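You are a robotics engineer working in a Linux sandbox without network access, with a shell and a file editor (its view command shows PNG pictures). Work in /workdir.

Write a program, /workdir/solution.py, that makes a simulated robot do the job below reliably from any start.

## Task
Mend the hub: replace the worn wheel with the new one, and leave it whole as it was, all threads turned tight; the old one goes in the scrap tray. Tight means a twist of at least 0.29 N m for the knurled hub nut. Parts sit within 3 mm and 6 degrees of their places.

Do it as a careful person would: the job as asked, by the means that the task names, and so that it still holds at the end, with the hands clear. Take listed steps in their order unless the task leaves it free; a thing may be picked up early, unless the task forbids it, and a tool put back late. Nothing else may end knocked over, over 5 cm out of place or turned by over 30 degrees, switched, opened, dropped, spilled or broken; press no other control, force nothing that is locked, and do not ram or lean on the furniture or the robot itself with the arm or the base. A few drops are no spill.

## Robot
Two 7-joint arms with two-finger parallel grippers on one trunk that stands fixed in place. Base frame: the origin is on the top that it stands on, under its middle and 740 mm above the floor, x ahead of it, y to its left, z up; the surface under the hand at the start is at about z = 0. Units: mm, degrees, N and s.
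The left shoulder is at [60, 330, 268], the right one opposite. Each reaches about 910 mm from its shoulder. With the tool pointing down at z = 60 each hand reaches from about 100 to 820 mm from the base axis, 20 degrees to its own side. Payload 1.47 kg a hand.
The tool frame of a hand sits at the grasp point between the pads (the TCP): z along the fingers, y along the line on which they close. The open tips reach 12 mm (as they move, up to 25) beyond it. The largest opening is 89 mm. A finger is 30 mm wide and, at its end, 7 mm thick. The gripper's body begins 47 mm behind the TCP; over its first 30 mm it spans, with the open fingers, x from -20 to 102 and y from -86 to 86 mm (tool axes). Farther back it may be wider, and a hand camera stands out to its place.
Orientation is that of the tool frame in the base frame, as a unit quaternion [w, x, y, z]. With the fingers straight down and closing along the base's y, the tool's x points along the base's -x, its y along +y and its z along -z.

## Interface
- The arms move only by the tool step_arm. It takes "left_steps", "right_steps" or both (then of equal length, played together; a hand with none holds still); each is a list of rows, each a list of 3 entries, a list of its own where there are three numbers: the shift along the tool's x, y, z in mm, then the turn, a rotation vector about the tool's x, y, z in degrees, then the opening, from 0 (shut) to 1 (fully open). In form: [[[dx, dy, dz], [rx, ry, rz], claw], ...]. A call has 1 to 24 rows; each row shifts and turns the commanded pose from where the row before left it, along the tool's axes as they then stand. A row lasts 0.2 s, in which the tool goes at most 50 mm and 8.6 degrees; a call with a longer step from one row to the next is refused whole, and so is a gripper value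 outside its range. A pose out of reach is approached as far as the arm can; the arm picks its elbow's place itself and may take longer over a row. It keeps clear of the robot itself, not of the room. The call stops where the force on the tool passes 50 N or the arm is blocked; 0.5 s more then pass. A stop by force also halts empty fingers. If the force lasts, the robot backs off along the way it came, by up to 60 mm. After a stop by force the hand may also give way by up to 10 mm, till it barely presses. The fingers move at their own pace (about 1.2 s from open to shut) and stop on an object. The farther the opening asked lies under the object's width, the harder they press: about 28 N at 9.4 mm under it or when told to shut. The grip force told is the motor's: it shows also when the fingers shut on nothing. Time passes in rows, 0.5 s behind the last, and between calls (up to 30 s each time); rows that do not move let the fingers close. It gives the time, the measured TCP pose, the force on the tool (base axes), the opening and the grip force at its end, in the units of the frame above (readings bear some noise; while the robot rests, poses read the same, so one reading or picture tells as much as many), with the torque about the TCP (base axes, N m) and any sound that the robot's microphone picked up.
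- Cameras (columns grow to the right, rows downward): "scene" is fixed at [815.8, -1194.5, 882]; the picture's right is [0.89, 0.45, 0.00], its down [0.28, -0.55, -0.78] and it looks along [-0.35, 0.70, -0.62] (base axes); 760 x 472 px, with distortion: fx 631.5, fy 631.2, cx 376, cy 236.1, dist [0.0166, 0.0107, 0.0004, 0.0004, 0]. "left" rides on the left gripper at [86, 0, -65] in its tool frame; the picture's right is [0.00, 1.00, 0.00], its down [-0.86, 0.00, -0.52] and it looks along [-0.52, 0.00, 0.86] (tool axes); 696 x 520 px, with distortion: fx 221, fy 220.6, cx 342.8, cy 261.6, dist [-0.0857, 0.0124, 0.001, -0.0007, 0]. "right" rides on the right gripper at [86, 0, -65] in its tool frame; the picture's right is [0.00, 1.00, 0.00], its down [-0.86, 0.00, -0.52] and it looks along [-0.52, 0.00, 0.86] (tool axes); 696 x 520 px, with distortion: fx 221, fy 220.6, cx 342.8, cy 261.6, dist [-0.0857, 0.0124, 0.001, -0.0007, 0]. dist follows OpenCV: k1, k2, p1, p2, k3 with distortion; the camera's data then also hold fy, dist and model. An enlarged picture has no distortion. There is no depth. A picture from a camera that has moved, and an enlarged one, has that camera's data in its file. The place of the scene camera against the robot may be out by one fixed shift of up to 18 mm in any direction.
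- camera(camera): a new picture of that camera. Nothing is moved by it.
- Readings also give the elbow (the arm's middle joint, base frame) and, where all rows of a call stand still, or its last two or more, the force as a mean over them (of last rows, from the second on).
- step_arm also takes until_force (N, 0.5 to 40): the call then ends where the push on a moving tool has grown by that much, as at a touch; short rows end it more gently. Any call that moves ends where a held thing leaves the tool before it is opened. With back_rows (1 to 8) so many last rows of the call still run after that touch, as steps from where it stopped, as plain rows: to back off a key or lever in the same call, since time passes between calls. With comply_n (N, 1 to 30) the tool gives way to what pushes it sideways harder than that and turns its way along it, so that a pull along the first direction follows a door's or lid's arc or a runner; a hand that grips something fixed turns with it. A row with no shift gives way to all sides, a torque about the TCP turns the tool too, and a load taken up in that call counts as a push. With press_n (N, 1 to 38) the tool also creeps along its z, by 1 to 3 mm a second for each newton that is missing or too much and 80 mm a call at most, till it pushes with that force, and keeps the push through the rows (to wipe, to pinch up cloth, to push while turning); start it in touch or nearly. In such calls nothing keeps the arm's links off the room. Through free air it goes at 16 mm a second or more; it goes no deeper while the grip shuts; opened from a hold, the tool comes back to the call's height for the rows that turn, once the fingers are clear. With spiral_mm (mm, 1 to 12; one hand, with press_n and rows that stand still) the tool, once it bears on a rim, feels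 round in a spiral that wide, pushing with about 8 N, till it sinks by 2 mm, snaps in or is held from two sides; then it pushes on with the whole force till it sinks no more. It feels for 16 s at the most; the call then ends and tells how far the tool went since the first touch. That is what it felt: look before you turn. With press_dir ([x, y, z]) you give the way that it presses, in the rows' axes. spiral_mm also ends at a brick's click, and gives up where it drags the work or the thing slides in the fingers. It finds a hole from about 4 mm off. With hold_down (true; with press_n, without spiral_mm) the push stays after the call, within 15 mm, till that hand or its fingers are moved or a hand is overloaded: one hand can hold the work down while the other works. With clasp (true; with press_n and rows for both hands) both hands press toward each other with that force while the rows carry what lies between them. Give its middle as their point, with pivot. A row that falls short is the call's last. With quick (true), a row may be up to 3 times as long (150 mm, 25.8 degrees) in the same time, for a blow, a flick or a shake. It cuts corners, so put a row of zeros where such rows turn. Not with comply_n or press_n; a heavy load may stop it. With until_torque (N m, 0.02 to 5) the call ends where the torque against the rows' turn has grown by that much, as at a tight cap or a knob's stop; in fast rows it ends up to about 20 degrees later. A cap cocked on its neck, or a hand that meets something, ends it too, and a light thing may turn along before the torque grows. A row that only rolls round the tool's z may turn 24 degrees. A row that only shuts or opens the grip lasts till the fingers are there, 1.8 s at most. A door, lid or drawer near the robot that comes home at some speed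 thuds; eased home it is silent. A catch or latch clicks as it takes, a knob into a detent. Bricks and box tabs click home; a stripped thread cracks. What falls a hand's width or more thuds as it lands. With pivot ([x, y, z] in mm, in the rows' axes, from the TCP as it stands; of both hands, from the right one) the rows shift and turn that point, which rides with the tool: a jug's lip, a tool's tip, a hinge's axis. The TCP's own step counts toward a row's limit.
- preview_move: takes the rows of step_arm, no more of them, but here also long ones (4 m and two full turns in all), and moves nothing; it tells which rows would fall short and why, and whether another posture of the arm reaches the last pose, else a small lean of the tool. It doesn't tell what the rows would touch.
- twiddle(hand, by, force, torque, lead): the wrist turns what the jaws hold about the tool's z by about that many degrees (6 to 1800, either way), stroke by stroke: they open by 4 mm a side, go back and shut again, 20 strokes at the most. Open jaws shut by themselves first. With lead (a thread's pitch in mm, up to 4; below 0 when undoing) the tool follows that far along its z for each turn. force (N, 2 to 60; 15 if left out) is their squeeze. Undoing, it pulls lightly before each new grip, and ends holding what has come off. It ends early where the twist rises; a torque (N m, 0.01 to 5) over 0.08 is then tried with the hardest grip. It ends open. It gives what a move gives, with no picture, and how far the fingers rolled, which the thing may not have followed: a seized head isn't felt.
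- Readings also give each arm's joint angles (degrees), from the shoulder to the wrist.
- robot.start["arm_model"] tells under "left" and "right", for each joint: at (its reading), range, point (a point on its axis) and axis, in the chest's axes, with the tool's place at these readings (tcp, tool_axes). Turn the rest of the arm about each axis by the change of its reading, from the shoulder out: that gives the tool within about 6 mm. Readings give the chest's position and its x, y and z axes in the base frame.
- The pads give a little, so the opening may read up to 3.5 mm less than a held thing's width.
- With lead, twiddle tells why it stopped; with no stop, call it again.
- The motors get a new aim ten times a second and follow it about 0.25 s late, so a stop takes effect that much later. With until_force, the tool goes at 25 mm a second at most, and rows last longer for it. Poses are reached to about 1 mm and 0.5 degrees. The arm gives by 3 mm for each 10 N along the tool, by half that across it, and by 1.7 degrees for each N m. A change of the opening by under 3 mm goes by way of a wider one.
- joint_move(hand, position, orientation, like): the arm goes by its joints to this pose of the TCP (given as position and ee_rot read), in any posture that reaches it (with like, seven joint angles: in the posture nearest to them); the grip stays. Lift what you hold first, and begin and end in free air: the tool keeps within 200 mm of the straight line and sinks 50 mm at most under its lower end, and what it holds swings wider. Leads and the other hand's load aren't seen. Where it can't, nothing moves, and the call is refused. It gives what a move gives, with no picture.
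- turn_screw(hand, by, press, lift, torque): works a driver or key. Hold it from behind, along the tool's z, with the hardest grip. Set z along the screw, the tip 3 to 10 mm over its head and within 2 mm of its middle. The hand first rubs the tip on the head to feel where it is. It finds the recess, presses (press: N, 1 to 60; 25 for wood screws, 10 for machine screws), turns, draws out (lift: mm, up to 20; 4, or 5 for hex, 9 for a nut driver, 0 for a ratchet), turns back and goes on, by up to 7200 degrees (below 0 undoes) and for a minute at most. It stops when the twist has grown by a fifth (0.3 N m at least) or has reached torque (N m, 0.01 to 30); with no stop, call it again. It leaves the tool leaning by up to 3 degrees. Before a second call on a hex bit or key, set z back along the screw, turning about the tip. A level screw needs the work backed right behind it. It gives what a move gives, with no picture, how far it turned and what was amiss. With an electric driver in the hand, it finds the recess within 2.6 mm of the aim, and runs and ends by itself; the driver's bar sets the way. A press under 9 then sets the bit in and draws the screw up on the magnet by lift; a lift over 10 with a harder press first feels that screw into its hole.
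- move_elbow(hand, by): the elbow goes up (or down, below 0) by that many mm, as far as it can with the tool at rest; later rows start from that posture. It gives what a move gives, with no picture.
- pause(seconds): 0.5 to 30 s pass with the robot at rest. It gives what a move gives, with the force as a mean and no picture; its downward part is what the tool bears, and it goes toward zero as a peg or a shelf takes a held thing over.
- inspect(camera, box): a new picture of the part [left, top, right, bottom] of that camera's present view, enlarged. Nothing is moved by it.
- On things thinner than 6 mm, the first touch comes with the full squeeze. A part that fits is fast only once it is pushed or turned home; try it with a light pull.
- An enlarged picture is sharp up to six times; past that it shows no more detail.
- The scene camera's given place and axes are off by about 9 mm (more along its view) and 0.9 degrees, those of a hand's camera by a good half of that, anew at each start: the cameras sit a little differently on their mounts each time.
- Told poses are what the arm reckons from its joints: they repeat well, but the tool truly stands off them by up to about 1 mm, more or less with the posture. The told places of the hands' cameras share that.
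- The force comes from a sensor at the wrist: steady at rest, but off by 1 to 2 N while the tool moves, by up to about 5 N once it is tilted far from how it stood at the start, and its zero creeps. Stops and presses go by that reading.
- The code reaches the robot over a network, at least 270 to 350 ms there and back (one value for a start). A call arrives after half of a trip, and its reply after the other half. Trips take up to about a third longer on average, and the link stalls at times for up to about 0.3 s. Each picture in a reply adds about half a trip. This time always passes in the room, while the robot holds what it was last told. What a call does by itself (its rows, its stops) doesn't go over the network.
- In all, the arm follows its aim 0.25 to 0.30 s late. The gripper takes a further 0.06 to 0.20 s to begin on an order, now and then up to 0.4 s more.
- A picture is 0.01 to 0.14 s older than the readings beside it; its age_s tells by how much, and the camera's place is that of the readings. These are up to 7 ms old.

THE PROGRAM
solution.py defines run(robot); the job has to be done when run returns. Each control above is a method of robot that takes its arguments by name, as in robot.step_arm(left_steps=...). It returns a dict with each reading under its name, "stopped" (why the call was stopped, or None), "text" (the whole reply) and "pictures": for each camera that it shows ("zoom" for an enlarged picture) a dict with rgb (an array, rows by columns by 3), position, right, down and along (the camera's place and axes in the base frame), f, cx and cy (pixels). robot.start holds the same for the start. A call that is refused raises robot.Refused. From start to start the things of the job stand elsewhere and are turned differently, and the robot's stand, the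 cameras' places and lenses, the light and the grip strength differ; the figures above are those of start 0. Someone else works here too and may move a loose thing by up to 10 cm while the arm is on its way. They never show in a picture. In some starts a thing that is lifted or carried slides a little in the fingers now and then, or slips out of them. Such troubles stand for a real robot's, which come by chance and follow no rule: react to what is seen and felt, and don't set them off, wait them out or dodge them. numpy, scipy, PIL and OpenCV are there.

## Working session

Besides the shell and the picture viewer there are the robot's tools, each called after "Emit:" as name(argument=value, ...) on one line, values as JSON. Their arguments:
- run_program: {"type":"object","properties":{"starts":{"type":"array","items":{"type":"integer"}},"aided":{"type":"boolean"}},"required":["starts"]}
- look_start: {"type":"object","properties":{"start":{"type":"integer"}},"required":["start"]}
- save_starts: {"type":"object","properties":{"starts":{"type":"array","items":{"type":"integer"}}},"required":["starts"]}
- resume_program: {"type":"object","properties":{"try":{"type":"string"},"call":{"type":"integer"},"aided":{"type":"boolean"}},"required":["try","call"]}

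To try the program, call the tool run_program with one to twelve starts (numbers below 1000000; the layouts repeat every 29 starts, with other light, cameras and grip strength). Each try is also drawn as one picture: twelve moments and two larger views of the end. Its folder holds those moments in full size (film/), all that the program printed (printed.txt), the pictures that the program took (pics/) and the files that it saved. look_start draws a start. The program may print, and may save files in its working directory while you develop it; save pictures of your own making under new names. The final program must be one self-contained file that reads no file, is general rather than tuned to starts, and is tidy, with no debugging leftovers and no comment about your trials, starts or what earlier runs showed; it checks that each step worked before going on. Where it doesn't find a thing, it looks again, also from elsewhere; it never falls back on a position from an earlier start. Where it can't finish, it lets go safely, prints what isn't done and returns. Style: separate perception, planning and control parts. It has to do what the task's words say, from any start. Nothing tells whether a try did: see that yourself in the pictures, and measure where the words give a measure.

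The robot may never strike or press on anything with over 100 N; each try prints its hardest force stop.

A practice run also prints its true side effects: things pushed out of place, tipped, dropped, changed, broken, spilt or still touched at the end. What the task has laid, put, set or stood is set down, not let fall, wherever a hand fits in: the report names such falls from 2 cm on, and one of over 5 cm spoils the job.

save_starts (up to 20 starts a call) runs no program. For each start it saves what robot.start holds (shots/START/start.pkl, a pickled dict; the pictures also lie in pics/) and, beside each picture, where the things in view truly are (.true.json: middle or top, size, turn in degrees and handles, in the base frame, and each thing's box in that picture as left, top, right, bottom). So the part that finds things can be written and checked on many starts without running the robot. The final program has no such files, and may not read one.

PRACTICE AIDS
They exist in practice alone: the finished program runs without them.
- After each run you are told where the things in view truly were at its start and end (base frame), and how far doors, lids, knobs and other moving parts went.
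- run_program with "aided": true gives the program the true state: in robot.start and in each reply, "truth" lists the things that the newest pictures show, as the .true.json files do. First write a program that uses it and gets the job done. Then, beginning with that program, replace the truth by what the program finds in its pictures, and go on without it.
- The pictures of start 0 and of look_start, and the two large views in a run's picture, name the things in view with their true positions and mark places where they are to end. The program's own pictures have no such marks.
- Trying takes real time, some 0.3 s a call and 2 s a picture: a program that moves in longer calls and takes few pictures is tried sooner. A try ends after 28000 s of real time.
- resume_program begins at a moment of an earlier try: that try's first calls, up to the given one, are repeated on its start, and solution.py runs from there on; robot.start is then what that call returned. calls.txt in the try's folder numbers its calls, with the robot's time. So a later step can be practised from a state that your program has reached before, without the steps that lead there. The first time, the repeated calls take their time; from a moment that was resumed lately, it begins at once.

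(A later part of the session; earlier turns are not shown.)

```bash
cd /workdir; cat > tab.py <<'E'
import json,pickle,numpy as np
for s in range(40):
    th={}
    seen={}
    for c in ['scene','left','right']:
        for t in json.load(open(f'shots/{s}/pics/000_{c}.true.json'))['things']:
            th[t['name']]=t; seen.setdefault(t['name'],'' ); seen[t['name']]+=c[0]
    d=pickle.load(open(f'shots/{s}/start.pkl','rb'))
    print('==',s,d['left_position'],d['right_position'],d['pictures']['scene']['position'],d['pictures']['scene']['f'],d['pictures']['left']['f'],d['chest position'], d['arm_model']['left']['point'][0])
    for n,t in th.items():
        if n=='scrap':continue
        print('   ',n,t.get('centre',t.get('top')),t['size'],t['yaw'],t.get('foot_top_z'),seen[n])
E
python3 tab.py
```

```text
== 0 [317.0, -46.1, 375.0] [375.8, -528.1, 363.6] [  815.8 -1194.5   882. ] 631.5 221.0 [0.2, -0.1, 267.9] [60.0, 330.0, 0.0]
    new wheel [151.0, -47.0, 63.0] [150.0, 150.0, 13.0] -10.0 [56.0, 69.0] slr
    outer flange [308.0, -202.0, 86.0] [58.0, 58.0, 14.0] -45.0 [79.0, 93.0] slr
    keyed collar [308.0, -202.0, 98.0] [44.0, 44.0, 10.0] -45.0 [93.0, 103.0] slr
    knurled hub nut [308.0, -202.0, 113.0] [48.0, 48.0, 19.0] -45.0 [103.0, 122.0] slr
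    worn wheel [308.0, -202.0, 73.0] [150.0, 150.0, 13.0] -45.0 [66.0, 79.0] slr
    scrap tray [513.0, -462.0, 13.0] [220.0, 210.0, 26.0] -24.0 [0.0, 26.0] slr
    wheel rest [151.0, -47.0, 33.0] [104.0, 104.0, 65.0] -10.0 [0.0, 65.0] slr
    leaflet [573.0, -105.0, 133.0] [420.0, 193.0, 265.0] -41.0 [0.0, 265.0] slr
== 1 [391.8, -2.4, 396.8] [462.4, -476.9, 352.8] [ 353.9 -951.6  703.5] 482.9 221.0 [0.2, -0.1, 268.2] [60.0, 330.0, 0.0]
    new wheel [161.0, 49.0, 63.0] [150.0, 150.0, 13.0] -66.0 [56.0, 69.0] slr
    outer flange [308.0, -131.0, 86.0] [58.0, 58.0, 14.0] -45.0 [79.0, 93.0] slr
    keyed collar [308.0, -131.0, 98.0] [44.0, 44.0, 10.0] -45.0 [93.0, 103.0] slr
    knurled hub nut [308.0, -131.0, 113.0] [48.0, 48.0, 19.0] -45.0 [103.0, 122.0] slr
    worn wheel [308.0, -131.0, 73.0] [150.0, 150.0, 13.0] -45.0 [66.0, 79.0] slr
    scrap tray [459.0, -426.0, 13.0] [220.0, 210.0, 26.0] -49.0 [0.0, 26.0] slr
    leaflet [563.0, -13.0, 133.0] [420.0, 193.0, 265.0] -47.0 [0.0, 265.0] slr
    wheel rest [161.0, 49.0, 33.0] [104.0, 104.0, 65.0] -66.0 [0.0, 65.0] slr
== 2 [384.0, -75.3, 329.0] [437.4, -467.7, 354.7] [-93.1 -19.7 755.3] 350.2 221.0 [0.0, -0.0, 268.1] [60.0, 330.0, 0.0]
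    new wheel [125.0, 133.0, 63.0] [150.0, 150.0, 13.0] -83.0 [56.0, 69.0] slr
    outer flange [225.0, -110.0, 86.0] [58.0, 58.0, 14.0] -90.0 [79.0, 93.0] slr
    keyed collar [225.0, -110.0, 98.0] [44.0, 44.0, 10.0] -90.0 [93.0, 103.0] slr
    knurled hub nut [225.0, -110.0, 113.0] [48.0, 48.0, 19.0] -90.0 [103.0, 122.0] slr
    worn wheel [225.0, -110.0, 73.0] [150.0, 150.0, 13.0] -90.0 [66.0, 79.0] slr
    leaflet [520.0, -37.0, 133.0] [420.0, 193.0, 265.0] -101.0 [0.0, 265.0] slr
    duct tape [580.0, -560.0, 24.0] [115.0, 115.0, 48.0] -90.0 [0.0, 48.0] slr
    scrap tray [294.0, -438.0, 13.0] [220.0, 210.0, 26.0] -104.0 [0.0, 26.0] slr
== 3 [462.6, -14.1, 337.1] [427.9, -508.7, 344.7] [-257.5  356.4  664.6] 532.6 221.0 [0.1, 0.1, 268.0] [60.0, 330.0, 0.0]
    new wheel [155.0, 100.0, 63.0] [150.0, 150.0, 13.0] -86.0 [56.0, 69.0] slr
    outer flange [275.0, -160.0, 86.0] [58.0, 58.0, 14.0] -90.0 [79.0, 93.0] slr
    keyed collar [275.0, -160.0, 98.0] [44.0, 44.0, 10.0] -90.0 [93.0, 103.0] slr
    knurled hub nut [275.0, -160.0, 113.0] [48.0, 48.0, 19.0] -90.0 [103.0, 122.0] slr
    worn wheel [275.0, -160.0, 73.0] [150.0, 150.0, 13.0] -90.0 [66.0, 79.0] slr
    leaflet [515.0, -42.0, 133.0] [420.0, 193.0, 265.0] -89.0 [0.0, 265.0] slr
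    scrap tray [355.0, -441.0, 13.0] [220.0, 210.0, 26.0] -56.0 [0.0, 26.0] slr
    duct tape [630.0, -610.0, 24.0] [115.0, 115.0, 48.0] -90.0 [0.0, 48.0] slr
== 4 [316.9, -46.0, 401.8] [342.7, -409.2, 344.2] [  432.4 -1022.5   658.1] 554.3 221.0 [-0.1, 0.2, 268.0] [60.0, 330.0, 0.0]
    new wheel [91.0, -142.0, 63.0] [150.0, 150.0, 13.0] -25.0 [56.0, 69.0] slr
    outer flange [308.0, -202.0, 86.0] [58.0, 58.0, 14.0] -45.0 [79.0, 93.0] slr
    keyed collar [308.0, -202.0, 98.0] [44.0, 44.0, 10.0] -45.0 [93.0, 103.0] slr
    knurled hub nut [308.0, -202.0, 113.0] [48.0, 48.0, 19.0] -45.0 [103.0, 122.0] slr
    worn wheel [308.0, -202.0, 73.0] [150.0, 150.0, 13.0] -45.0 [66.0, 79.0] slr
    leaflet [457.0, 69.0, 133.0] [420.0, 193.0, 265.0] -50.0 [0.0, 265.0] slr
    scrap tray [473.0, -448.0, 13.0] [220.0, 210.0, 26.0] -48.0 [0.0, 26.0] slr
== 5 [383.9, -76.8, 307.3] [391.1, -492.7, 401.9] [ 690.1 -715.9  838. ] 441.5 221.0 [-0.1, 0.1, 267.8] [60.0, 330.0, 0.0]
    new wheel [180.0, -54.0, 63.0] [150.0, 150.0, 13.0] -46.0 [56.0, 69.0] slr
    outer flange [308.0, -202.0, 86.0] [58.0, 58.0, 14.0] -45.0 [79.0, 93.0] slr
    keyed collar [308.0, -202.0, 98.0] [44.0, 44.0, 10.0] -45.0 [93.0, 103.0] slr
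    knurled hub nut [308.0, -202.0, 113.0] [48.0, 48.0, 19.0] -45.0 [103.0, 122.0] slr
    worn wheel [308.0, -202.0, 73.0] [150.0, 150.0, 13.0] -45.0 [66.0, 79.0] slr
    leaflet [416.0, 56.0, 133.0] [420.0, 193.0, 265.0] -30.0 [0.0, 265.0] slr
    wheel rest [180.0, -54.0, 33.0] [104.0, 104.0, 65.0] -46.0 [0.0, 65.0] slr
    scrap tray [537.0, -395.0, 13.0] [220.0, 210.0, 26.0] -67.0 [0.0, 26.0] slr
== 6 [390.0, -33.9, 332.1] [366.3, -525.7, 319.8] [-1340.5    33.6  1442.5] 631.5 221.0 [0.1, 0.0, 268.0] [60.0, 330.0, 0.0]
    new wheel [94.0, -153.0, 63.0] [150.0, 150.0, 13.0] -61.0 [56.0, 69.0] slr
    outer flange [308.0, -202.0, 86.0] [58.0, 58.0, 14.0] -45.0 [79.0, 93.0] slr
    keyed collar [308.0, -202.0, 98.0] [44.0, 44.0, 10.0] -45.0 [93.0, 103.0] slr
    knurled hub nut [308.0, -202.0, 113.0] [48.0, 48.0, 19.0] -45.0 [103.0, 122.0] slr
    worn wheel [308.0, -202.0, 73.0] [150.0, 150.0, 13.0] -45.0 [66.0, 79.0] slr
    leaflet [581.0, -95.0, 133.0] [420.0, 193.0, 265.0] -49.0 [0.0, 265.0] slr
    scrap tray [497.0, -428.0, 13.0] [220.0, 210.0, 26.0] -44.0 [0.0, 26.0] slr
    wheel rest [94.0, -153.0, 33.0] [104.0, 104.0, 65.0] -61.0 [0.0, 65.0] slr
== 7 [462.9, 11.1, 304.5] [368.2, -421.8, 366.6] [  511.6 -1470.6  1049.5] 631.5 221.0 [0.1, -0.2, 268.0] [60.0, 330.0, 0.0]
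    new wheel [150.0, 96.0, 63.0] [150.0, 150.0, 13.0] -35.0 [56.0, 69.0] slr
    outer flange [237.0, -131.0, 86.0] [58.0, 58.0, 14.0] -45.0 [79.0, 93.0] slr
    keyed collar [237.0, -131.0, 98.0] [44.0, 44.0, 10.0] -45.0 [93.0, 103.0] slr
    knurled hub nut [237.0, -131.0, 113.0] [48.0, 48.0, 19.0] -45.0 [103.0, 122.0] slr
    worn wheel [237.0, -131.0, 73.0] [150.0, 150.0, 13.0] -45.0 [66.0, 79.0] slr
    leaflet [495.0, -21.0, 133.0] [420.0, 193.0, 265.0] -49.0 [0.0, 265.0] slr
    scrap tray [406.0, -327.0, 13.0] [220.0, 210.0, 26.0] -44.0 [0.0, 26.0] slr
    wheel rest [150.0, 96.0, 33.0] [104.0, 104.0, 65.0] -35.0 [0.0, 65.0] slr
== 8 [463.1, -7.1, 341.6] [331.9, -322.1, 351.5] [ 322.4 -872.   690. ] 475.4 221.0 [-0.0, -0.0, 268.0] [60.0, 330.0, 0.0]
    new wheel [215.0, 60.0, 63.0] [150.0, 150.0, 13.0] -58.0 [56.0, 69.0] slr
    outer flange [308.0, -131.0, 86.0] [58.0, 58.0, 14.0] -45.0 [79.0, 93.0] slr
    keyed collar [308.0, -131.0, 98.0] [44.0, 44.0, 10.0] -45.0 [93.0, 103.0] slr
    knurled hub nut [308.0, -131.0, 113.0] [48.0, 48.0, 19.0] -45.0 [103.0, 122.0] slr
    worn wheel [308.0, -131.0, 73.0] [150.0, 150.0, 13.0] -45.0 [66.0, 79.0] slr
    leaflet [555.0, 82.0, 133.0] [420.0, 193.0, 265.0] -49.0 [0.0, 265.0] slr
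    scrap tray [423.0, -336.0, 13.0] [220.0, 210.0, 26.0] -23.0 [0.0, 26.0] slr
    wheel rest [215.0, 60.0, 33.0] [104.0, 104.0, 65.0] -58.0 [0.0, 65.0] slr
== 9 [319.5, -23.6, 406.8] [435.4, -452.3, 308.9] [-215.5  168.5  678.8] 566.8 221.0 [0.2, -0.2, 267.9] [60.0, 330.0, 0.0]
    new wheel [170.0, -55.0, 63.0] [150.0, 150.0, 13.0] -30.0 [56.0, 69.0] slr
    outer flange [343.0, -166.0, 86.0] [58.0, 58.0, 14.0] -45.0 [79.0, 93.0] slr
    keyed collar [343.0, -166.0, 98.0] [44.0, 44.0, 10.0] -45.0 [93.0, 103.0] slr
    knurled hub nut [343.0, -166.0, 113.0] [48.0, 48.0, 19.0] -45.0 [103.0, 122.0] slr
    worn wheel [343.0, -166.0, 73.0] [150.0, 150.0, 13.0] -45.0 [66.0, 79.0] slr
    scrap tray [525.0, -352.0, 13.0] [220.0, 210.0, 26.0] -81.0 [0.0, 26.0] slr
    leaflet [546.0, 56.0, 133.0] [420.0, 193.0, 265.0] -54.0 [0.0, 265.0] slr
    wheel rest [170.0, -55.0, 33.0] [104.0, 104.0, 65.0] -30.0 [0.0, 65.0] slr
== 10 [319.0, -31.7, 385.3] [323.3, -424.5, 372.6] [ 557.3 -719.1  860. ] 452.6 221.0 [-0.1, 0.1, 268.0] [60.0, 330.0, 0.0]
    new wheel [190.0, 16.0, 63.0] [150.0, 150.0, 13.0] -73.0 [56.0, 69.0] slr
    outer flange [308.0, -202.0, 86.0] [58.0, 58.0, 14.0] -45.0 [79.0, 93.0] slr
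    keyed collar [308.0, -202.0, 98.0] [44.0, 44.0, 10.0] -45.0 [93.0, 103.0] slr
    knurled hub nut [308.0, -202.0, 113.0] [48.0, 48.0, 19.0] -45.0 [103.0, 122.0] slr
    worn wheel [308.0, -202.0, 73.0] [150.0, 150.0, 13.0] -45.0 [66.0, 79.0] slr
    wheel rest [190.0, 16.0, 33.0] [104.0, 104.0, 65.0] -73.0 [0.0, 65.0] slr
    scrap tray [468.0, -369.0, 13.0] [220.0, 210.0, 26.0] -31.0 [0.0, 26.0] slr
    leaflet [585.0, -100.0, 133.0] [420.0, 193.0, 265.0] -43.0 [0.0, 265.0] slr
== 11 [319.2, -25.9, 402.4] [438.7, -497.3, 346.0] [-368.5 -238.3  655.8] 631.5 221.0 [0.1, -0.0, 268.0] [60.0, 330.0, 0.0]
    new wheel [213.0, 8.0, 63.0] [150.0, 150.0, 13.0] -44.0 [56.0, 69.0] slr
    outer flange [308.0, -202.0, 86.0] [58.0, 58.0, 14.0] -45.0 [79.0, 93.0] slr
    keyed collar [308.0, -202.0, 98.0] [44.0, 44.0, 10.0] -45.0 [93.0, 103.0] slr
    knurled hub nut [308.0, -202.0, 113.0] [48.0, 48.0, 19.0] -45.0 [103.0, 122.0] slr
    worn wheel [308.0, -202.0, 73.0] [150.0, 150.0, 13.0] -45.0 [66.0, 79.0] slr
    leaflet [471.0, 60.0, 133.0] [420.0, 193.0, 265.0] -36.0 [0.0, 265.0] slr
    scrap tray [494.0, -374.0, 13.0] [220.0, 210.0, 26.0] -65.0 [0.0, 26.0] slr
    wheel rest [213.0, 8.0, 33.0] [104.0, 104.0, 65.0] -44.0 [0.0, 65.0] slr
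== 12 [462.8, -17.5, 333.7] [406.2, -495.6, 310.6] [-527.5   87.6  673. ] 631.5 221.0 [0.1, -0.0, 268.1] [60.0, 330.0, 0.0]
    new wheel [82.0, 137.0, 63.0] [150.0, 150.0, 13.0] -69.0 [56.0, 69.0] slr
    outer flange [237.0, -131.0, 86.0] [58.0, 58.0, 14.0] -45.0 [79.0, 93.0] slr
    keyed collar [237.0, -131.0, 98.0] [44.0, 44.0, 10.0] -45.0 [93.0, 103.0] slr
    knurled hub nut [237.0, -131.0, 113.0] [48.0, 48.0, 19.0] -45.0 [103.0, 122.0] slr
    worn wheel [237.0, -131.0, 73.0] [150.0, 150.0, 13.0] -45.0 [66.0, 79.0] slr
    leaflet [494.0, -8.0, 133.0] [420.0, 193.0, 265.0] -52.0 [0.0, 265.0] slr
    scrap tray [363.0, -380.0, 13.0] [220.0, 210.0, 26.0] -67.0 [0.0, 26.0] slr
== 13 [462.3, -6.5, 320.2] [386.0, -523.5, 360.5] [-655.3   15.5  927.6] 631.5 221.0 [-0.2, 0.1, 267.9] [60.0, 330.0, 0.0]
    new wheel [172.0, 55.0, 63.0] [150.0, 150.0, 13.0] -49.0 [56.0, 69.0] slr
    outer flange [308.0, -202.0, 86.0] [58.0, 58.0, 14.0] -45.0 [79.0, 93.0] slr
    keyed collar [308.0, -202.0, 98.0] [44.0, 44.0, 10.0] -45.0 [93.0, 103.0] slr
    knurled hub nut [308.0, -202.0, 113.0] [48.0, 48.0, 19.0] -45.0 [103.0, 122.0] slr
    worn wheel [308.0, -202.0, 73.0] [150.0, 150.0, 13.0] -45.0 [66.0, 79.0] slr
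    leaflet [490.0, 21.0, 133.0] [420.0, 193.0, 265.0] -48.0 [0.0, 265.0] slr
    scrap tray [493.0, -460.0, 13.0] [220.0, 210.0, 26.0] -49.0 [0.0, 26.0] slr
    wheel rest [172.0, 55.0, 33.0] [104.0, 104.0, 65.0] -49.0 [0.0, 65.0] slr
== 14 [319.5, -24.7, 389.1] [410.3, -437.7, 383.3] [ -63.8   88.7 1002.6] 356.1 221.0 [0.0, 0.1, 268.2] [60.0, 330.0, 0.0]
    new wheel [109.0, 149.0, 63.0] [150.0, 150.0, 13.0] -81.0 [56.0, 69.0] slr
    outer flange [225.0, -110.0, 86.0] [58.0, 58.0, 14.0] -90.0 [79.0, 93.0] slr
    keyed collar [225.0, -110.0, 98.0] [44.0, 44.0, 10.0] -90.0 [93.0, 103.0] slr
    knurled hub nut [225.0, -110.0, 113.0] [48.0, 48.0, 19.0] -90.0 [103.0, 122.0] slr
    worn wheel [225.0, -110.0, 73.0] [150.0, 150.0, 13.0] -90.0 [66.0, 79.0] slr
    leaflet [541.0, -88.0, 133.0] [420.0, 193.0, 265.0] -89.0 [0.0, 265.0] slr
    scrap tray [291.0, -398.0, 13.0] [220.0, 210.0, 26.0] -94.0 [0.0, 26.0] slr
    duct tape [580.0, -560.0, 24.0] [115.0, 115.0, 48.0] -90.0 [0.0, 48.0] slr
== 15 [384.4, -72.9, 317.6] [383.1, -506.8, 338.9] [ 712.1 -895.8  632.6] 456.1 221.0 [0.0, 0.2, 268.0] [60.0, 330.0, 0.0]
    new wheel [182.0, -49.0, 63.0] [150.0, 150.0, 13.0] -67.0 [56.0, 69.0] slr
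    outer flange [308.0, -202.0, 86.0] [58.0, 58.0, 14.0] -45.0 [79.0, 93.0] slr
    keyed collar [308.0, -202.0, 98.0] [44.0, 44.0, 10.0] -45.0 [93.0, 103.0] slr
    knurled hub nut [308.0, -202.0, 113.0] [48.0, 48.0, 19.0] -45.0 [103.0, 122.0] slr
    worn wheel [308.0, -202.0, 73.0] [150.0, 150.0, 13.0] -45.0 [66.0, 79.0] slr
    leaflet [472.0, 18.0, 133.0] [420.0, 193.0, 265.0] -36.0 [0.0, 265.0] slr
    wheel rest [182.0, -49.0, 33.0] [104.0, 104.0, 65.0] -67.0 [0.0, 65.0] slr
    scrap tray [506.0, -413.0, 13.0] [220.0, 210.0, 26.0] -28.0 [0.0, 26.0] slr
== 16 [391.3, -17.1, 369.9] [318.6, -395.9, 372.3] [ 501.7 -927.9  643.2] 462.2 221.0 [-0.1, -0.0, 268.0] [60.0, 330.0, 0.0]
    new wheel [122.0, -108.0, 63.0] [150.0, 150.0, 13.0] -74.0 [56.0, 69.0] slr
    outer flange [343.0, -166.0, 86.0] [58.0, 58.0, 14.0] -45.0 [79.0, 93.0] slr
    keyed collar [343.0, -166.0, 98.0] [44.0, 44.0, 10.0] -45.0 [93.0, 103.0] slr
    knurled hub nut [343.0, -166.0, 113.0] [48.0, 48.0, 19.0] -45.0 [103.0, 122.0] slr
    worn wheel [343.0, -166.0, 73.0] [150.0, 150.0, 13.0] -45.0 [66.0, 79.0] slr
    leaflet [600.0, -45.0, 133.0] [420.0, 193.0, 265.0] -54.0 [0.0, 265.0] slr
    scrap tray [447.0, -371.0, 13.0] [220.0, 210.0, 26.0] -73.0 [0.0, 26.0] slr
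== 17 [388.9, -45.9, 327.6] [335.3, -383.9, 404.5] [ 558.7 -770.8  812. ] 449.4 221.0 [-0.1, -0.0, 267.9] [60.0, 330.0, 0.0]
    new wheel [218.0, 32.0, 63.0] [150.0, 150.0, 13.0] -79.0 [56.0, 69.0] slr
    outer flange [343.0, -166.0, 86.0] [58.0, 58.0, 14.0] -45.0 [79.0, 93.0] slr
    keyed collar [343.0, -166.0, 98.0] [44.0, 44.0, 10.0] -45.0 [93.0, 103.0] slr
    knurled hub nut [343.0, -166.0, 113.0] [48.0, 48.0, 19.0] -45.0 [103.0, 122.0] slr
    worn wheel [343.0, -166.0, 73.0] [150.0, 150.0, 13.0] -45.0 [66.0, 79.0] slr
    leaflet [557.0, 43.0, 133.0] [420.0, 193.0, 265.0] -44.0 [0.0, 265.0] slr
    wheel rest [218.0, 32.0, 33.0] [104.0, 104.0, 65.0] -79.0 [0.0, 65.0] slr
    scrap tray [535.0, -372.0, 13.0] [220.0, 210.0, 26.0] -48.0 [0.0, 26.0] slr
== 18 [382.2, 82.5, 312.4] [320.6, -224.1, 389.6] [  637.2 -1046.1   832. ] 631.5 221.0 [0.1, -0.0, 268.2] [60.0, 330.0, 0.0]
    new wheel [90.0, 113.0, 63.0] [150.0, 150.0, 13.0] -15.0 [56.0, 69.0] slr
    outer flange [272.0, -96.0, 86.0] [58.0, 58.0, 14.0] -45.0 [79.0, 93.0] slr
    keyed collar [272.0, -96.0, 98.0] [44.0, 44.0, 10.0] -45.0 [93.0, 103.0] slr
    knurled hub nut [272.0, -96.0, 113.0] [48.0, 48.0, 19.0] -45.0 [103.0, 122.0] slr
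    worn wheel [272.0, -96.0, 73.0] [150.0, 150.0, 13.0] -45.0 [66.0, 79.0] slr
    leaflet [579.0, 62.0, 133.0] [420.0, 193.0, 265.0] -46.0 [0.0, 265.0] slr
    wheel rest [90.0, 113.0, 33.0] [104.0, 104.0, 65.0] -15.0 [0.0, 65.0] slr
    scrap tray [488.0, -213.0, 13.0] [220.0, 210.0, 26.0] -58.0 [0.0, 26.0] slr
== 19 [462.8, -19.7, 324.5] [356.8, -532.6, 325.9] [-220.5  -76.8  925.8] 631.5 221.0 [-0.1, -0.1, 268.0] [60.0, 330.0, 0.0]
    new wheel [178.0, 62.0, 63.0] [150.0, 150.0, 13.0] -47.0 [56.0, 69.0] slr
    outer flange [308.0, -202.0, 86.0] [58.0, 58.0, 14.0] -45.0 [79.0, 93.0] slr
    keyed collar [308.0, -202.0, 98.0] [44.0, 44.0, 10.0] -45.0 [93.0, 103.0] slr
    knurled hub nut [308.0, -202.0, 113.0] [48.0, 48.0, 19.0] -45.0 [103.0, 122.0] slr
    worn wheel [308.0, -202.0, 73.0] [150.0, 150.0, 13.0] -45.0 [66.0, 79.0] slr
    leaflet [537.0, -73.0, 133.0] [420.0, 193.0, 265.0] -50.0 [0.0, 265.0] slr
    scrap tray [403.0, -461.0, 13.0] [220.0, 210.0, 26.0] -16.0 [0.0, 26.0] slr
    wheel rest [178.0, 62.0, 33.0] [104.0, 104.0, 65.0] -47.0 [0.0, 65.0] slr
== 20 [316.1, -52.6, 375.0] [354.2, -400.2, 356.9] [ 686.6 -684.6  933.5] 432.3 221.0 [-0.1, -0.0, 267.9] [60.0, 330.0, 0.0]
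    new wheel [131.0, -76.0, 63.0] [150.0, 150.0, 13.0] -58.0 [56.0, 69.0] slr
    outer flange [308.0, -202.0, 86.0] [58.0, 58.0, 14.0] -45.0 [79.0, 93.0] slr
    keyed collar [308.0, -202.0, 98.0] [44.0, 44.0, 10.0] -45.0 [93.0, 103.0] slr
    knurled hub nut [308.0, -202.0, 113.0] [48.0, 48.0, 19.0] -45.0 [103.0, 122.0] slr
    worn wheel [308.0, -202.0, 73.0] [150.0, 150.0, 13.0] -45.0 [66.0, 79.0] slr
    leaflet [445.0, 35.0, 133.0] [420.0, 193.0, 265.0] -27.0 [0.0, 265.0] slr
    scrap tray [520.0, -474.0, 13.0] [220.0, 210.0, 26.0] -75.0 [0.0, 26.0] slr
    wheel rest [131.0, -76.0, 33.0] [104.0, 104.0, 65.0] -58.0 [0.0, 65.0] slr
== 21 [390.7, -26.8, 369.1] [426.7, -487.1, 358.0] [-269.4 -154.2  810.1] 631.5 221.0 [0.1, 0.1, 268.1] [60.0, 330.0, 0.0]
    new wheel [93.0, -143.0, 63.0] [150.0, 150.0, 13.0] -21.0 [56.0, 69.0] slr
    outer flange [308.0, -202.0, 86.0] [58.0, 58.0, 14.0] -45.0 [79.0, 93.0] slr
    keyed collar [308.0, -202.0, 98.0] [44.0, 44.0, 10.0] -45.0 [93.0, 103.0] slr
    knurled hub nut [308.0, -202.0, 113.0] [48.0, 48.0, 19.0] -45.0 [103.0, 122.0] slr
    worn wheel [308.0, -202.0, 73.0] [150.0, 150.0, 13.0] -45.0 [66.0, 79.0] slr
    leaflet [478.0, 15.0, 133.0] [420.0, 193.0, 265.0] -35.0 [0.0, 265.0] slr
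    scrap tray [413.0, -400.0, 13.0] [220.0, 210.0, 26.0] -29.0 [0.0, 26.0] slr
== 22 [391.1, -17.6, 392.6] [185.8, -710.3, 381.2] [-90.1 222.9 953.4] 419.6 221.0 [0.1, 0.0, 267.8] [60.0, 330.0, 0.0]
    new wheel [174.0, 134.0, 63.0] [150.0, 150.0, 13.0] -119.0 [56.0, 69.0] slr
    outer flange [275.0, -160.0, 86.0] [58.0, 58.0, 14.0] -90.0 [79.0, 93.0] slr
    keyed collar [275.0, -160.0, 98.0] [44.0, 44.0, 10.0] -90.0 [93.0, 103.0] slr
    knurled hub nut [275.0, -160.0, 113.0] [48.0, 48.0, 19.0] -90.0 [103.0, 122.0] slr
    worn wheel [275.0, -160.0, 73.0] [150.0, 150.0, 13.0] -90.0 [66.0, 79.0] slr
    leaflet [549.0, -135.0, 133.0] [420.0, 193.0, 265.0] -98.0 [0.0, 265.0] slr
== 23 [490.0, 35.4, 356.1] [434.1, -409.6, 371.6] [ 315.6 -867.5  746.7] 499.4 221.0 [-0.1, -0.2, 268.0] [60.0, 330.0, 0.0]
    new wheel [94.0, 104.0, 63.0] [150.0, 150.0, 13.0] -31.0 [56.0, 69.0] slr
    outer flange [308.0, -131.0, 86.0] [58.0, 58.0, 14.0] -45.0 [79.0, 93.0] slr
    keyed collar [308.0, -131.0, 98.0] [44.0, 44.0, 10.0] -45.0 [93.0, 103.0] slr
    knurled hub nut [308.0, -131.0, 113.0] [48.0, 48.0, 19.0] -45.0 [103.0, 122.0] slr
    worn wheel [308.0, -131.0, 73.0] [150.0, 150.0, 13.0] -45.0 [66.0, 79.0] slr
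    leaflet [550.0, -4.0, 133.0] [420.0, 193.0, 265.0] -50.0 [0.0, 265.0] slr
    scrap tray [534.0, -349.0, 13.0] [220.0, 210.0, 26.0] -36.0 [0.0, 26.0] slr
== 24 [462.7, -11.8, 305.0] [427.0, -436.9, 356.7] [  435.6 -1149.5   878.7] 631.5 221.0 [-0.0, 0.1, 268.1] [60.0, 330.0, 0.0]
    new wheel [127.0, 121.0, 63.0] [150.0, 150.0, 13.0] -37.0 [56.0, 69.0] slr
    outer flange [237.0, -131.0, 86.0] [58.0, 58.0, 14.0] -45.0 [79.0, 93.0] slr
    keyed collar [237.0, -131.0, 98.0] [44.0, 44.0, 10.0] -45.0 [93.0, 103.0] slr
    knurled hub nut [237.0, -131.0, 113.0] [48.0, 48.0, 19.0] -45.0 [103.0, 122.0] slr
    worn wheel [237.0, -131.0, 73.0] [150.0, 150.0, 13.0] -45.0 [66.0, 79.0] slr
    leaflet [519.0, 49.0, 133.0] [420.0, 193.0, 265.0] -47.0 [0.0, 265.0] slr
    scrap tray [325.0, -344.0, 13.0] [220.0, 210.0, 26.0] -30.0 [0.0, 26.0] slr
== 25 [462.5, 11.0, 373.4] [436.0, -431.2, 303.8] [-167.3  334.   887.8] 459.9 221.0 [-0.1, 0.1, 268.0] [60.0, 330.0, 0.0]
    new wheel [105.0, 158.0, 63.0] [150.0, 150.0, 13.0] -121.0 [56.0, 69.0] slr
    outer flange [225.0, -110.0, 86.0] [58.0, 58.0, 14.0] -90.0 [79.0, 93.0] slr
    keyed collar [225.0, -110.0, 98.0] [44.0, 44.0, 10.0] -90.0 [93.0, 103.0] slr
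    knurled hub nut [225.0, -110.0, 113.0] [48.0, 48.0, 19.0] -90.0 [103.0, 122.0] slr
    worn wheel [225.0, -110.0, 73.0] [150.0, 150.0, 13.0] -90.0 [66.0, 79.0] slr
    duct tape [580.0, -560.0, 24.0] [115.0, 115.0, 48.0] -90.0 [0.0, 48.0] slr
    leaflet [538.0, -155.0, 133.0] [420.0, 193.0, 265.0] -88.0 [0.0, 265.0] slr
    scrap tray [268.0, -333.0, 13.0] [220.0, 210.0, 26.0] -85.0 [0.0, 26.0] slr
== 26 [462.7, 7.0, 370.8] [428.0, -468.9, 322.5] [ -11.4  111.1 1021. ] 422.1 221.0 [-0.0, -0.1, 267.9] [60.0, 330.0, 0.0]
    new wheel [228.0, 210.0, 63.0] [150.0, 150.0, 13.0] -77.0 [56.0, 69.0] slr
    outer flange [225.0, -110.0, 86.0] [58.0, 58.0, 14.0] -90.0 [79.0, 93.0] slr
    keyed collar [225.0, -110.0, 98.0] [44.0, 44.0, 10.0] -90.0 [93.0, 103.0] slr
    knurled hub nut [225.0, -110.0, 113.0] [48.0, 48.0, 19.0] -90.0 [103.0, 122.0] slr
    worn wheel [225.0, -110.0, 73.0] [150.0, 150.0, 13.0] -90.0 [66.0, 79.0] slr
    leaflet [535.0, -25.0, 133.0] [420.0, 193.0, 265.0] -89.0 [0.0, 265.0] slr
    duct tape [580.0, -560.0, 24.0] [115.0, 115.0, 48.0] -90.0 [0.0, 48.0] slr
    scrap tray [280.0, -350.0, 13.0] [220.0, 210.0, 26.0] -73.0 [0.0, 26.0] slr
== 27 [391.3, -10.9, 379.6] [336.0, -442.3, 361.9] [-218.6  305.3  879.9] 442.9 221.0 [0.0, 0.1, 268.0] [60.0, 330.0, 0.0]
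    new wheel [101.0, 167.0, 63.0] [150.0, 150.0, 13.0] -75.0 [56.0, 69.0] slr
    outer flange [225.0, -110.0, 86.0] [58.0, 58.0, 14.0] -90.0 [79.0, 93.0] slr
    keyed collar [225.0, -110.0, 98.0] [44.0, 44.0, 10.0] -90.0 [93.0, 103.0] slr
    knurled hub nut [225.0, -110.0, 113.0] [48.0, 48.0, 19.0] -90.0 [103.0, 122.0] slr
    worn wheel [225.0, -110.0, 73.0] [150.0, 150.0, 13.0] -90.0 [66.0, 79.0] slr
    leaflet [507.0, -25.0, 133.0] [420.0, 193.0, 265.0] -88.0 [0.0, 265.0] slr
    scrap tray [256.0, -453.0, 13.0] [220.0, 210.0, 26.0] -102.0 [0.0, 26.0] slr
    duct tape [580.0, -560.0, 24.0] [115.0, 115.0, 48.0] -90.0 [0.0, 48.0] slr
== 28 [391.7, -6.8, 379.8] [433.5, -330.5, 356.5] [ 481.9 -961.5  674.3] 503.6 221.0 [-0.0, 0.0, 268.0] [60.0, 330.0, 0.0]
    new wheel [121.0, -100.0, 63.0] [150.0, 150.0, 13.0] -72.0 [56.0, 69.0] slr
    outer flange [308.0, -202.0, 86.0] [58.0, 58.0, 14.0] -45.0 [79.0, 93.0] slr
    keyed collar [308.0, -202.0, 98.0] [44.0, 44.0, 10.0] -45.0 [93.0, 103.0] slr
    knurled hub nut [308.0, -202.0, 113.0] [48.0, 48.0, 19.0] -45.0 [103.0, 122.0] slr
    worn wheel [308.0, -202.0, 73.0] [150.0, 150.0, 13.0] -45.0 [66.0, 79.0] slr
    leaflet [425.0, 63.0, 133.0] [420.0, 193.0, 265.0] -30.0 [0.0, 265.0] slr
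    scrap tray [576.0, -360.0, 13.0] [220.0, 210.0, 26.0] -30.0 [0.0, 26.0] slr
== 29 [462.3, -16.5, 299.1] [369.7, -395.7, 374.6] [ 492.6 -954.   757.4] 448.8 221.0 [-0.0, -0.1, 268.1] [60.0, 330.0, 0.0]
    new wheel [151.0, -47.0, 63.0] [150.0, 150.0, 13.0] -10.0 [56.0, 69.0] slr
    outer flange [308.0, -202.0, 86.0] [58.0, 58.0, 14.0] -45.0 [79.0, 93.0] slr
    keyed collar [308.0, -202.0, 98.0] [44.0, 44.0, 10.0] -45.0 [93.0, 103.0] slr
    knurled hub nut [308.0, -202.0, 113.0] [48.0, 48.0, 19.0] -45.0 [103.0, 122.0] slr
    worn wheel [308.0, -202.0, 73.0] [150.0, 150.0, 13.0] -45.0 [66.0, 79.0] slr
    leaflet [573.0, -105.0, 133.0] [420.0, 193.0, 265.0] -41.0 [0.0, 265.0] slr
    scrap tray [513.0, -462.0, 13.0] [220.0, 210.0, 26.0] -24.0 [0.0, 26.0] slr
    wheel rest [151.0, -47.0, 33.0] [104.0, 104.0, 65.0] -10.0 [0.0, 65.0] slr
== 30 [463.0, 6.1, 361.1] [345.6, -468.5, 405.9] [ 526.8 -786.2  829.6] 429.6 221.0 [0.2, -0.0, 267.9] [60.0, 330.0, 0.0]
    new wheel [161.0, 49.0, 63.0] [150.0, 150.0, 13.0] -66.0 [56.0, 69.0] slr
    outer flange [308.0, -131.0, 86.0] [58.0, 58.0, 14.0] -45.0 [79.0, 93.0] slr
    keyed collar [308.0, -131.0, 98.0] [44.0, 44.0, 10.0] -45.0 [93.0, 103.0] slr
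    knurled hub nut [308.0, -131.0, 113.0] [48.0, 48.0, 19.0] -45.0 [103.0, 122.0] slr
    worn wheel [308.0, -131.0, 73.0] [150.0, 150.0, 13.0] -45.0 [66.0, 79.0] slr
    leaflet [563.0, -13.0, 133.0] [420.0, 193.0, 265.0] -47.0 [0.0, 265.0] slr
    scrap tray [459.0, -426.0, 13.0] [220.0, 210.0, 26.0] -49.0 [0.0, 26.0] slr
== 31 [389.3, -41.1, 314.7] [356.3, -533.0, 354.3] [  -6.    41.7 1047.1] 368.0 221.0 [0.1, 0.1, 268.1] [60.0, 330.0, 0.0]
    new wheel [125.0, 133.0, 63.0] [150.0, 150.0, 13.0] -83.0 [56.0, 69.0] slr
    outer flange [225.0, -110.0, 86.0] [58.0, 58.0, 14.0] -90.0 [79.0, 93.0] slr
    keyed collar [225.0, -110.0, 98.0] [44.0, 44.0, 10.0] -90.0 [93.0, 103.0] slr
    knurled hub nut [225.0, -110.0, 113.0] [48.0, 48.0, 19.0] -90.0 [103.0, 122.0] slr
    worn wheel [225.0, -110.0, 73.0] [150.0, 150.0, 13.0] -90.0 [66.0, 79.0] slr
    leaflet [520.0, -37.0, 133.0] [420.0, 193.0, 265.0] -101.0 [0.0, 265.0] slr
    scrap tray [294.0, -438.0, 13.0] [220.0, 210.0, 26.0] -104.0 [0.0, 26.0] slr
    duct tape [580.0, -560.0, 24.0] [115.0, 115.0, 48.0] -90.0 [0.0, 48.0] slr
    wheel rest [125.0, 133.0, 33.0] [104.0, 104.0, 65.0] -83.0 [0.0, 65.0] slr
== 32 [462.0, -32.2, 335.0] [337.6, -438.1, 352.1] [-83.2 231.2 889.1] 437.4 221.0 [-0.0, -0.1, 268.1] [60.0, 330.0, 0.0]
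    new wheel [155.0, 100.0, 63.0] [150.0, 150.0, 13.0] -86.0 [56.0, 69.0] slr
    outer flange [275.0, -160.0, 86.0] [58.0, 58.0, 14.0] -90.0 [79.0, 93.0] slr
    keyed collar [275.0, -160.0, 98.0] [44.0, 44.0, 10.0] -90.0 [93.0, 103.0] slr
    knurled hub nut [275.0, -160.0, 113.0] [48.0, 48.0, 19.0] -90.0 [103.0, 122.0] slr
    worn wheel [275.0, -160.0, 73.0] [150.0, 150.0, 13.0] -90.0 [66.0, 79.0] slr
    leaflet [515.0, -42.0, 133.0] [420.0, 193.0, 265.0] -89.0 [0.0, 265.0] slr
    scrap tray [355.0, -441.0, 13.0] [220.0, 210.0, 26.0] -56.0 [0.0, 26.0] slr
== 33 [315.5, -56.2, 384.4] [396.8, -503.3, 303.4] [-150.  -270.7 1347. ] 631.5 221.0 [0.1, -0.1, 268.1] [60.0, 330.0, 0.0]
    new wheel [91.0, -142.0, 63.0] [150.0, 150.0, 13.0] -25.0 [56.0, 69.0] slr
    outer flange [308.0, -202.0, 86.0] [58.0, 58.0, 14.0] -45.0 [79.0, 93.0] slr
    keyed collar [308.0, -202.0, 98.0] [44.0, 44.0, 10.0] -45.0 [93.0, 103.0] slr
    knurled hub nut [308.0, -202.0, 113.0] [48.0, 48.0, 19.0] -45.0 [103.0, 122.0] slr
    worn wheel [308.0, -202.0, 73.0] [150.0, 150.0, 13.0] -45.0 [66.0, 79.0] slr
    scrap tray [473.0, -448.0, 13.0] [220.0, 210.0, 26.0] -48.0 [0.0, 26.0] slr
    leaflet [455.0, 75.0, 133.0] [420.0, 193.0, 265.0] -51.0 [0.0, 265.0] slr
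    wheel rest [91.0, -142.0, 33.0] [104.0, 104.0, 65.0] -25.0 [0.0, 65.0] slr
== 34 [317.2, -45.0, 395.1] [399.3, -411.7, 381.4] [ 721.9 -769.6  777.1] 438.4 221.0 [-0.0, -0.1, 267.9] [60.0, 330.0, 0.0]
    new wheel [180.0, -54.0, 63.0] [150.0, 150.0, 13.0] -46.0 [56.0, 69.0] slr
    outer flange [308.0, -202.0, 86.0] [58.0, 58.0, 14.0] -45.0 [79.0, 93.0] slr
    keyed collar [308.0, -202.0, 98.0] [44.0, 44.0, 10.0] -45.0 [93.0, 103.0] slr
    knurled hub nut [308.0, -202.0, 113.0] [48.0, 48.0, 19.0] -45.0 [103.0, 122.0] slr
    worn wheel [308.0, -202.0, 73.0] [150.0, 150.0, 13.0] -45.0 [66.0, 79.0] slr
    leaflet [416.0, 56.0, 133.0] [420.0, 193.0, 265.0] -30.0 [0.0, 265.0] slr
    wheel rest [180.0, -54.0, 33.0] [104.0, 104.0, 65.0] -46.0 [0.0, 65.0] slr
    scrap tray [537.0, -395.0, 13.0] [220.0, 210.0, 26.0] -67.0 [0.0, 26.0] slr
== 35 [391.7, -1.7, 390.0] [388.4, -421.7, 327.2] [-757.5  106.6 1302.8] 631.5 221.0 [-0.1, -0.0, 268.1] [60.0, 330.0, 0.0]
    new wheel [94.0, -153.0, 63.0] [150.0, 150.0, 13.0] -61.0 [56.0, 69.0] slr
    outer flange [308.0, -202.0, 86.0] [58.0, 58.0, 14.0] -45.0 [79.0, 93.0] slr
    keyed collar [308.0, -202.0, 98.0] [44.0, 44.0, 10.0] -45.0 [93.0, 103.0] slr
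    knurled hub nut [308.0, -202.0, 113.0] [48.0, 48.0, 19.0] -45.0 [103.0, 122.0] slr
    worn wheel [308.0, -202.0, 73.0] [150.0, 150.0, 13.0] -45.0 [66.0, 79.0] slr
    scrap tray [497.0, -428.0, 13.0] [220.0, 210.0, 26.0] -44.0 [0.0, 26.0] slr
    leaflet [581.0, -95.0, 133.0] [420.0, 193.0, 265.0] -49.0 [0.0, 265.0] slr
== 36 [509.8, 26.9, 307.3] [440.1, -445.3, 326.2] [-467.7  -87.7  605.4] 631.5 221.0 [0.2, 0.1, 268.0] [60.0, 330.0, 0.0]
    new wheel [150.0, 96.0, 63.0] [150.0, 150.0, 13.0] -35.0 [56.0, 69.0] slr
    outer flange [237.0, -131.0, 86.0] [58.0, 58.0, 14.0] -45.0 [79.0, 93.0] slr
    keyed collar [237.0, -131.0, 98.0] [44.0, 44.0, 10.0] -45.0 [93.0, 103.0] slr
    knurled hub nut [237.0, -131.0, 113.0] [48.0, 48.0, 19.0] -45.0 [103.0, 122.0] slr
    worn wheel [237.0, -131.0, 73.0] [150.0, 150.0, 13.0] -45.0 [66.0, 79.0] slr
    leaflet [495.0, -21.0, 133.0] [420.0, 193.0, 265.0] -49.0 [0.0, 265.0] slr
    scrap tray [406.0, -327.0, 13.0] [220.0, 210.0, 26.0] -44.0 [0.0, 26.0] slr
== 37 [390.8, -21.1, 395.7] [432.7, -454.5, 391.2] [ 248.6 -896.7  648.7] 494.8 221.0 [-0.0, 0.0, 268.1] [60.0, 330.0, 0.0]
    new wheel [215.0, 60.0, 63.0] [150.0, 150.0, 13.0] -58.0 [56.0, 69.0] slr
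    outer flange [308.0, -131.0, 86.0] [58.0, 58.0, 14.0] -45.0 [79.0, 93.0] slr
    keyed collar [308.0, -131.0, 98.0] [44.0, 44.0, 10.0] -45.0 [93.0, 103.0] slr
    knurled hub nut [308.0, -131.0, 113.0] [48.0, 48.0, 19.0] -45.0 [103.0, 122.0] slr
    worn wheel [308.0, -131.0, 73.0] [150.0, 150.0, 13.0] -45.0 [66.0, 79.0] slr
    leaflet [555.0, 82.0, 133.0] [420.0, 193.0, 265.0] -49.0 [0.0, 265.0] slr
    scrap tray [423.0, -336.0, 13.0] [220.0, 210.0, 26.0] -23.0 [0.0, 26.0] slr
    wheel rest [215.0, 60.0, 33.0] [104.0, 104.0, 65.0] -58.0 [0.0, 65.0] slr
== 38 [498.5, -19.2, 299.5] [382.3, -502.0, 391.1] [-422.8  346.1  900.8] 631.5 221.0 [-0.0, -0.1, 267.9] [60.0, 330.0, 0.0]
    new wheel [170.0, -55.0, 63.0] [150.0, 150.0, 13.0] -30.0 [56.0, 69.0] slr
    outer flange [343.0, -166.0, 86.0] [58.0, 58.0, 14.0] -45.0 [79.0, 93.0] slr
    keyed collar [343.0, -166.0, 98.0] [44.0, 44.0, 10.0] -45.0 [93.0, 103.0] slr
    knurled hub nut [343.0, -166.0, 113.0] [48.0, 48.0, 19.0] -45.0 [103.0, 122.0] slr
    worn wheel [343.0, -166.0, 73.0] [150.0, 150.0, 13.0] -45.0 [66.0, 79.0] slr
    leaflet [546.0, 56.0, 133.0] [420.0, 193.0, 265.0] -54.0 [0.0, 265.0] slr
    wheel rest [170.0, -55.0, 33.0] [104.0, 104.0, 65.0] -30.0 [0.0, 65.0] slr
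    scrap tray [525.0, -352.0, 13.0] [220.0, 210.0, 26.0] -81.0 [0.0, 26.0] slr
== 39 [390.0, -28.6, 388.5] [376.3, -503.9, 391.8] [ 627.1 -807.7  741.7] 459.7 221.0 [-0.1, 0.2, 268.0] [60.0, 330.0, 0.0]
    new wheel [190.0, 16.0, 63.0] [150.0, 150.0, 13.0] -73.0 [56.0, 69.0] slr
    outer flange [308.0, -202.0, 86.0] [58.0, 58.0, 14.0] -45.0 [79.0, 93.0] slr
    keyed collar [308.0, -202.0, 98.0] [44.0, 44.0, 10.0] -45.0 [93.0, 103.0] slr
    knurled hub nut [308.0, -202.0, 113.0] [48.0, 48.0, 19.0] -45.0 [103.0, 122.0] slr
    worn wheel [308.0, -202.0, 73.0] [150.0, 150.0, 13.0] -45.0 [66.0, 79.0] slr
    leaflet [585.0, -100.0, 133.0] [420.0, 193.0, 265.0] -43.0 [0.0, 265.0] slr
    scrap tray [468.0, -369.0, 13.0] [220.0, 210.0, 26.0] -31.0 [0.0, 26.0] slr
    wheel rest [190.0, 16.0, 33.0] [104.0, 104.0, 65.0] -73.0 [0.0, 65.0] slr
```

```bash
cd /workdir; mkdir -p my; cat > mont.py <<'E'
import sys,cv2,numpy as np
def mont(files,out,cols=3,w=640):
    ims=[]
    for f in files:
        im=cv2.imread(f) if isinstance(f,str) else f
        h=int(im.shape[0]*w/im.shape[1]); im=cv2.resize(im,(w,h),interpolation=cv2.INTER_AREA if w<im.shape[1] else cv2.INTER_CUBIC)
        if isinstance(f,str): cv2.putText(im,f[-34:],(4,14),0,0.45,(0,255,255),1)
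        ims.append(im)
    H=max(i.shape[0] for i in ims)
    ims=[np.pad(i,((0,H-i.shape[0]),(0,0),(0,0))) for i in ims]
    while len(ims)%cols: ims.append(np.zeros_like(ims[0]))
    cv2.imwrite(out,np.vstack([np.hstack(ims[i:i+cols]) for i in range(0,len(ims),cols)]))
if __name__=='__main__':
    mont(sys.argv[4:],sys.argv[1],int(sys.argv[2]),int(sys.argv[3]))
E
python3 mont.py my/scenes.png 4 480 shots/{0,1,2,3,4,5,6,7,8,9,10,11,12,18,22,26}/pics/000_scene.png
python3 mont.py my/lefts.png 4 480 shots/{0,1,2,3,4,5,6,7,12,18,22,26}/pics/000_left.png
```

```text
(no output)
```

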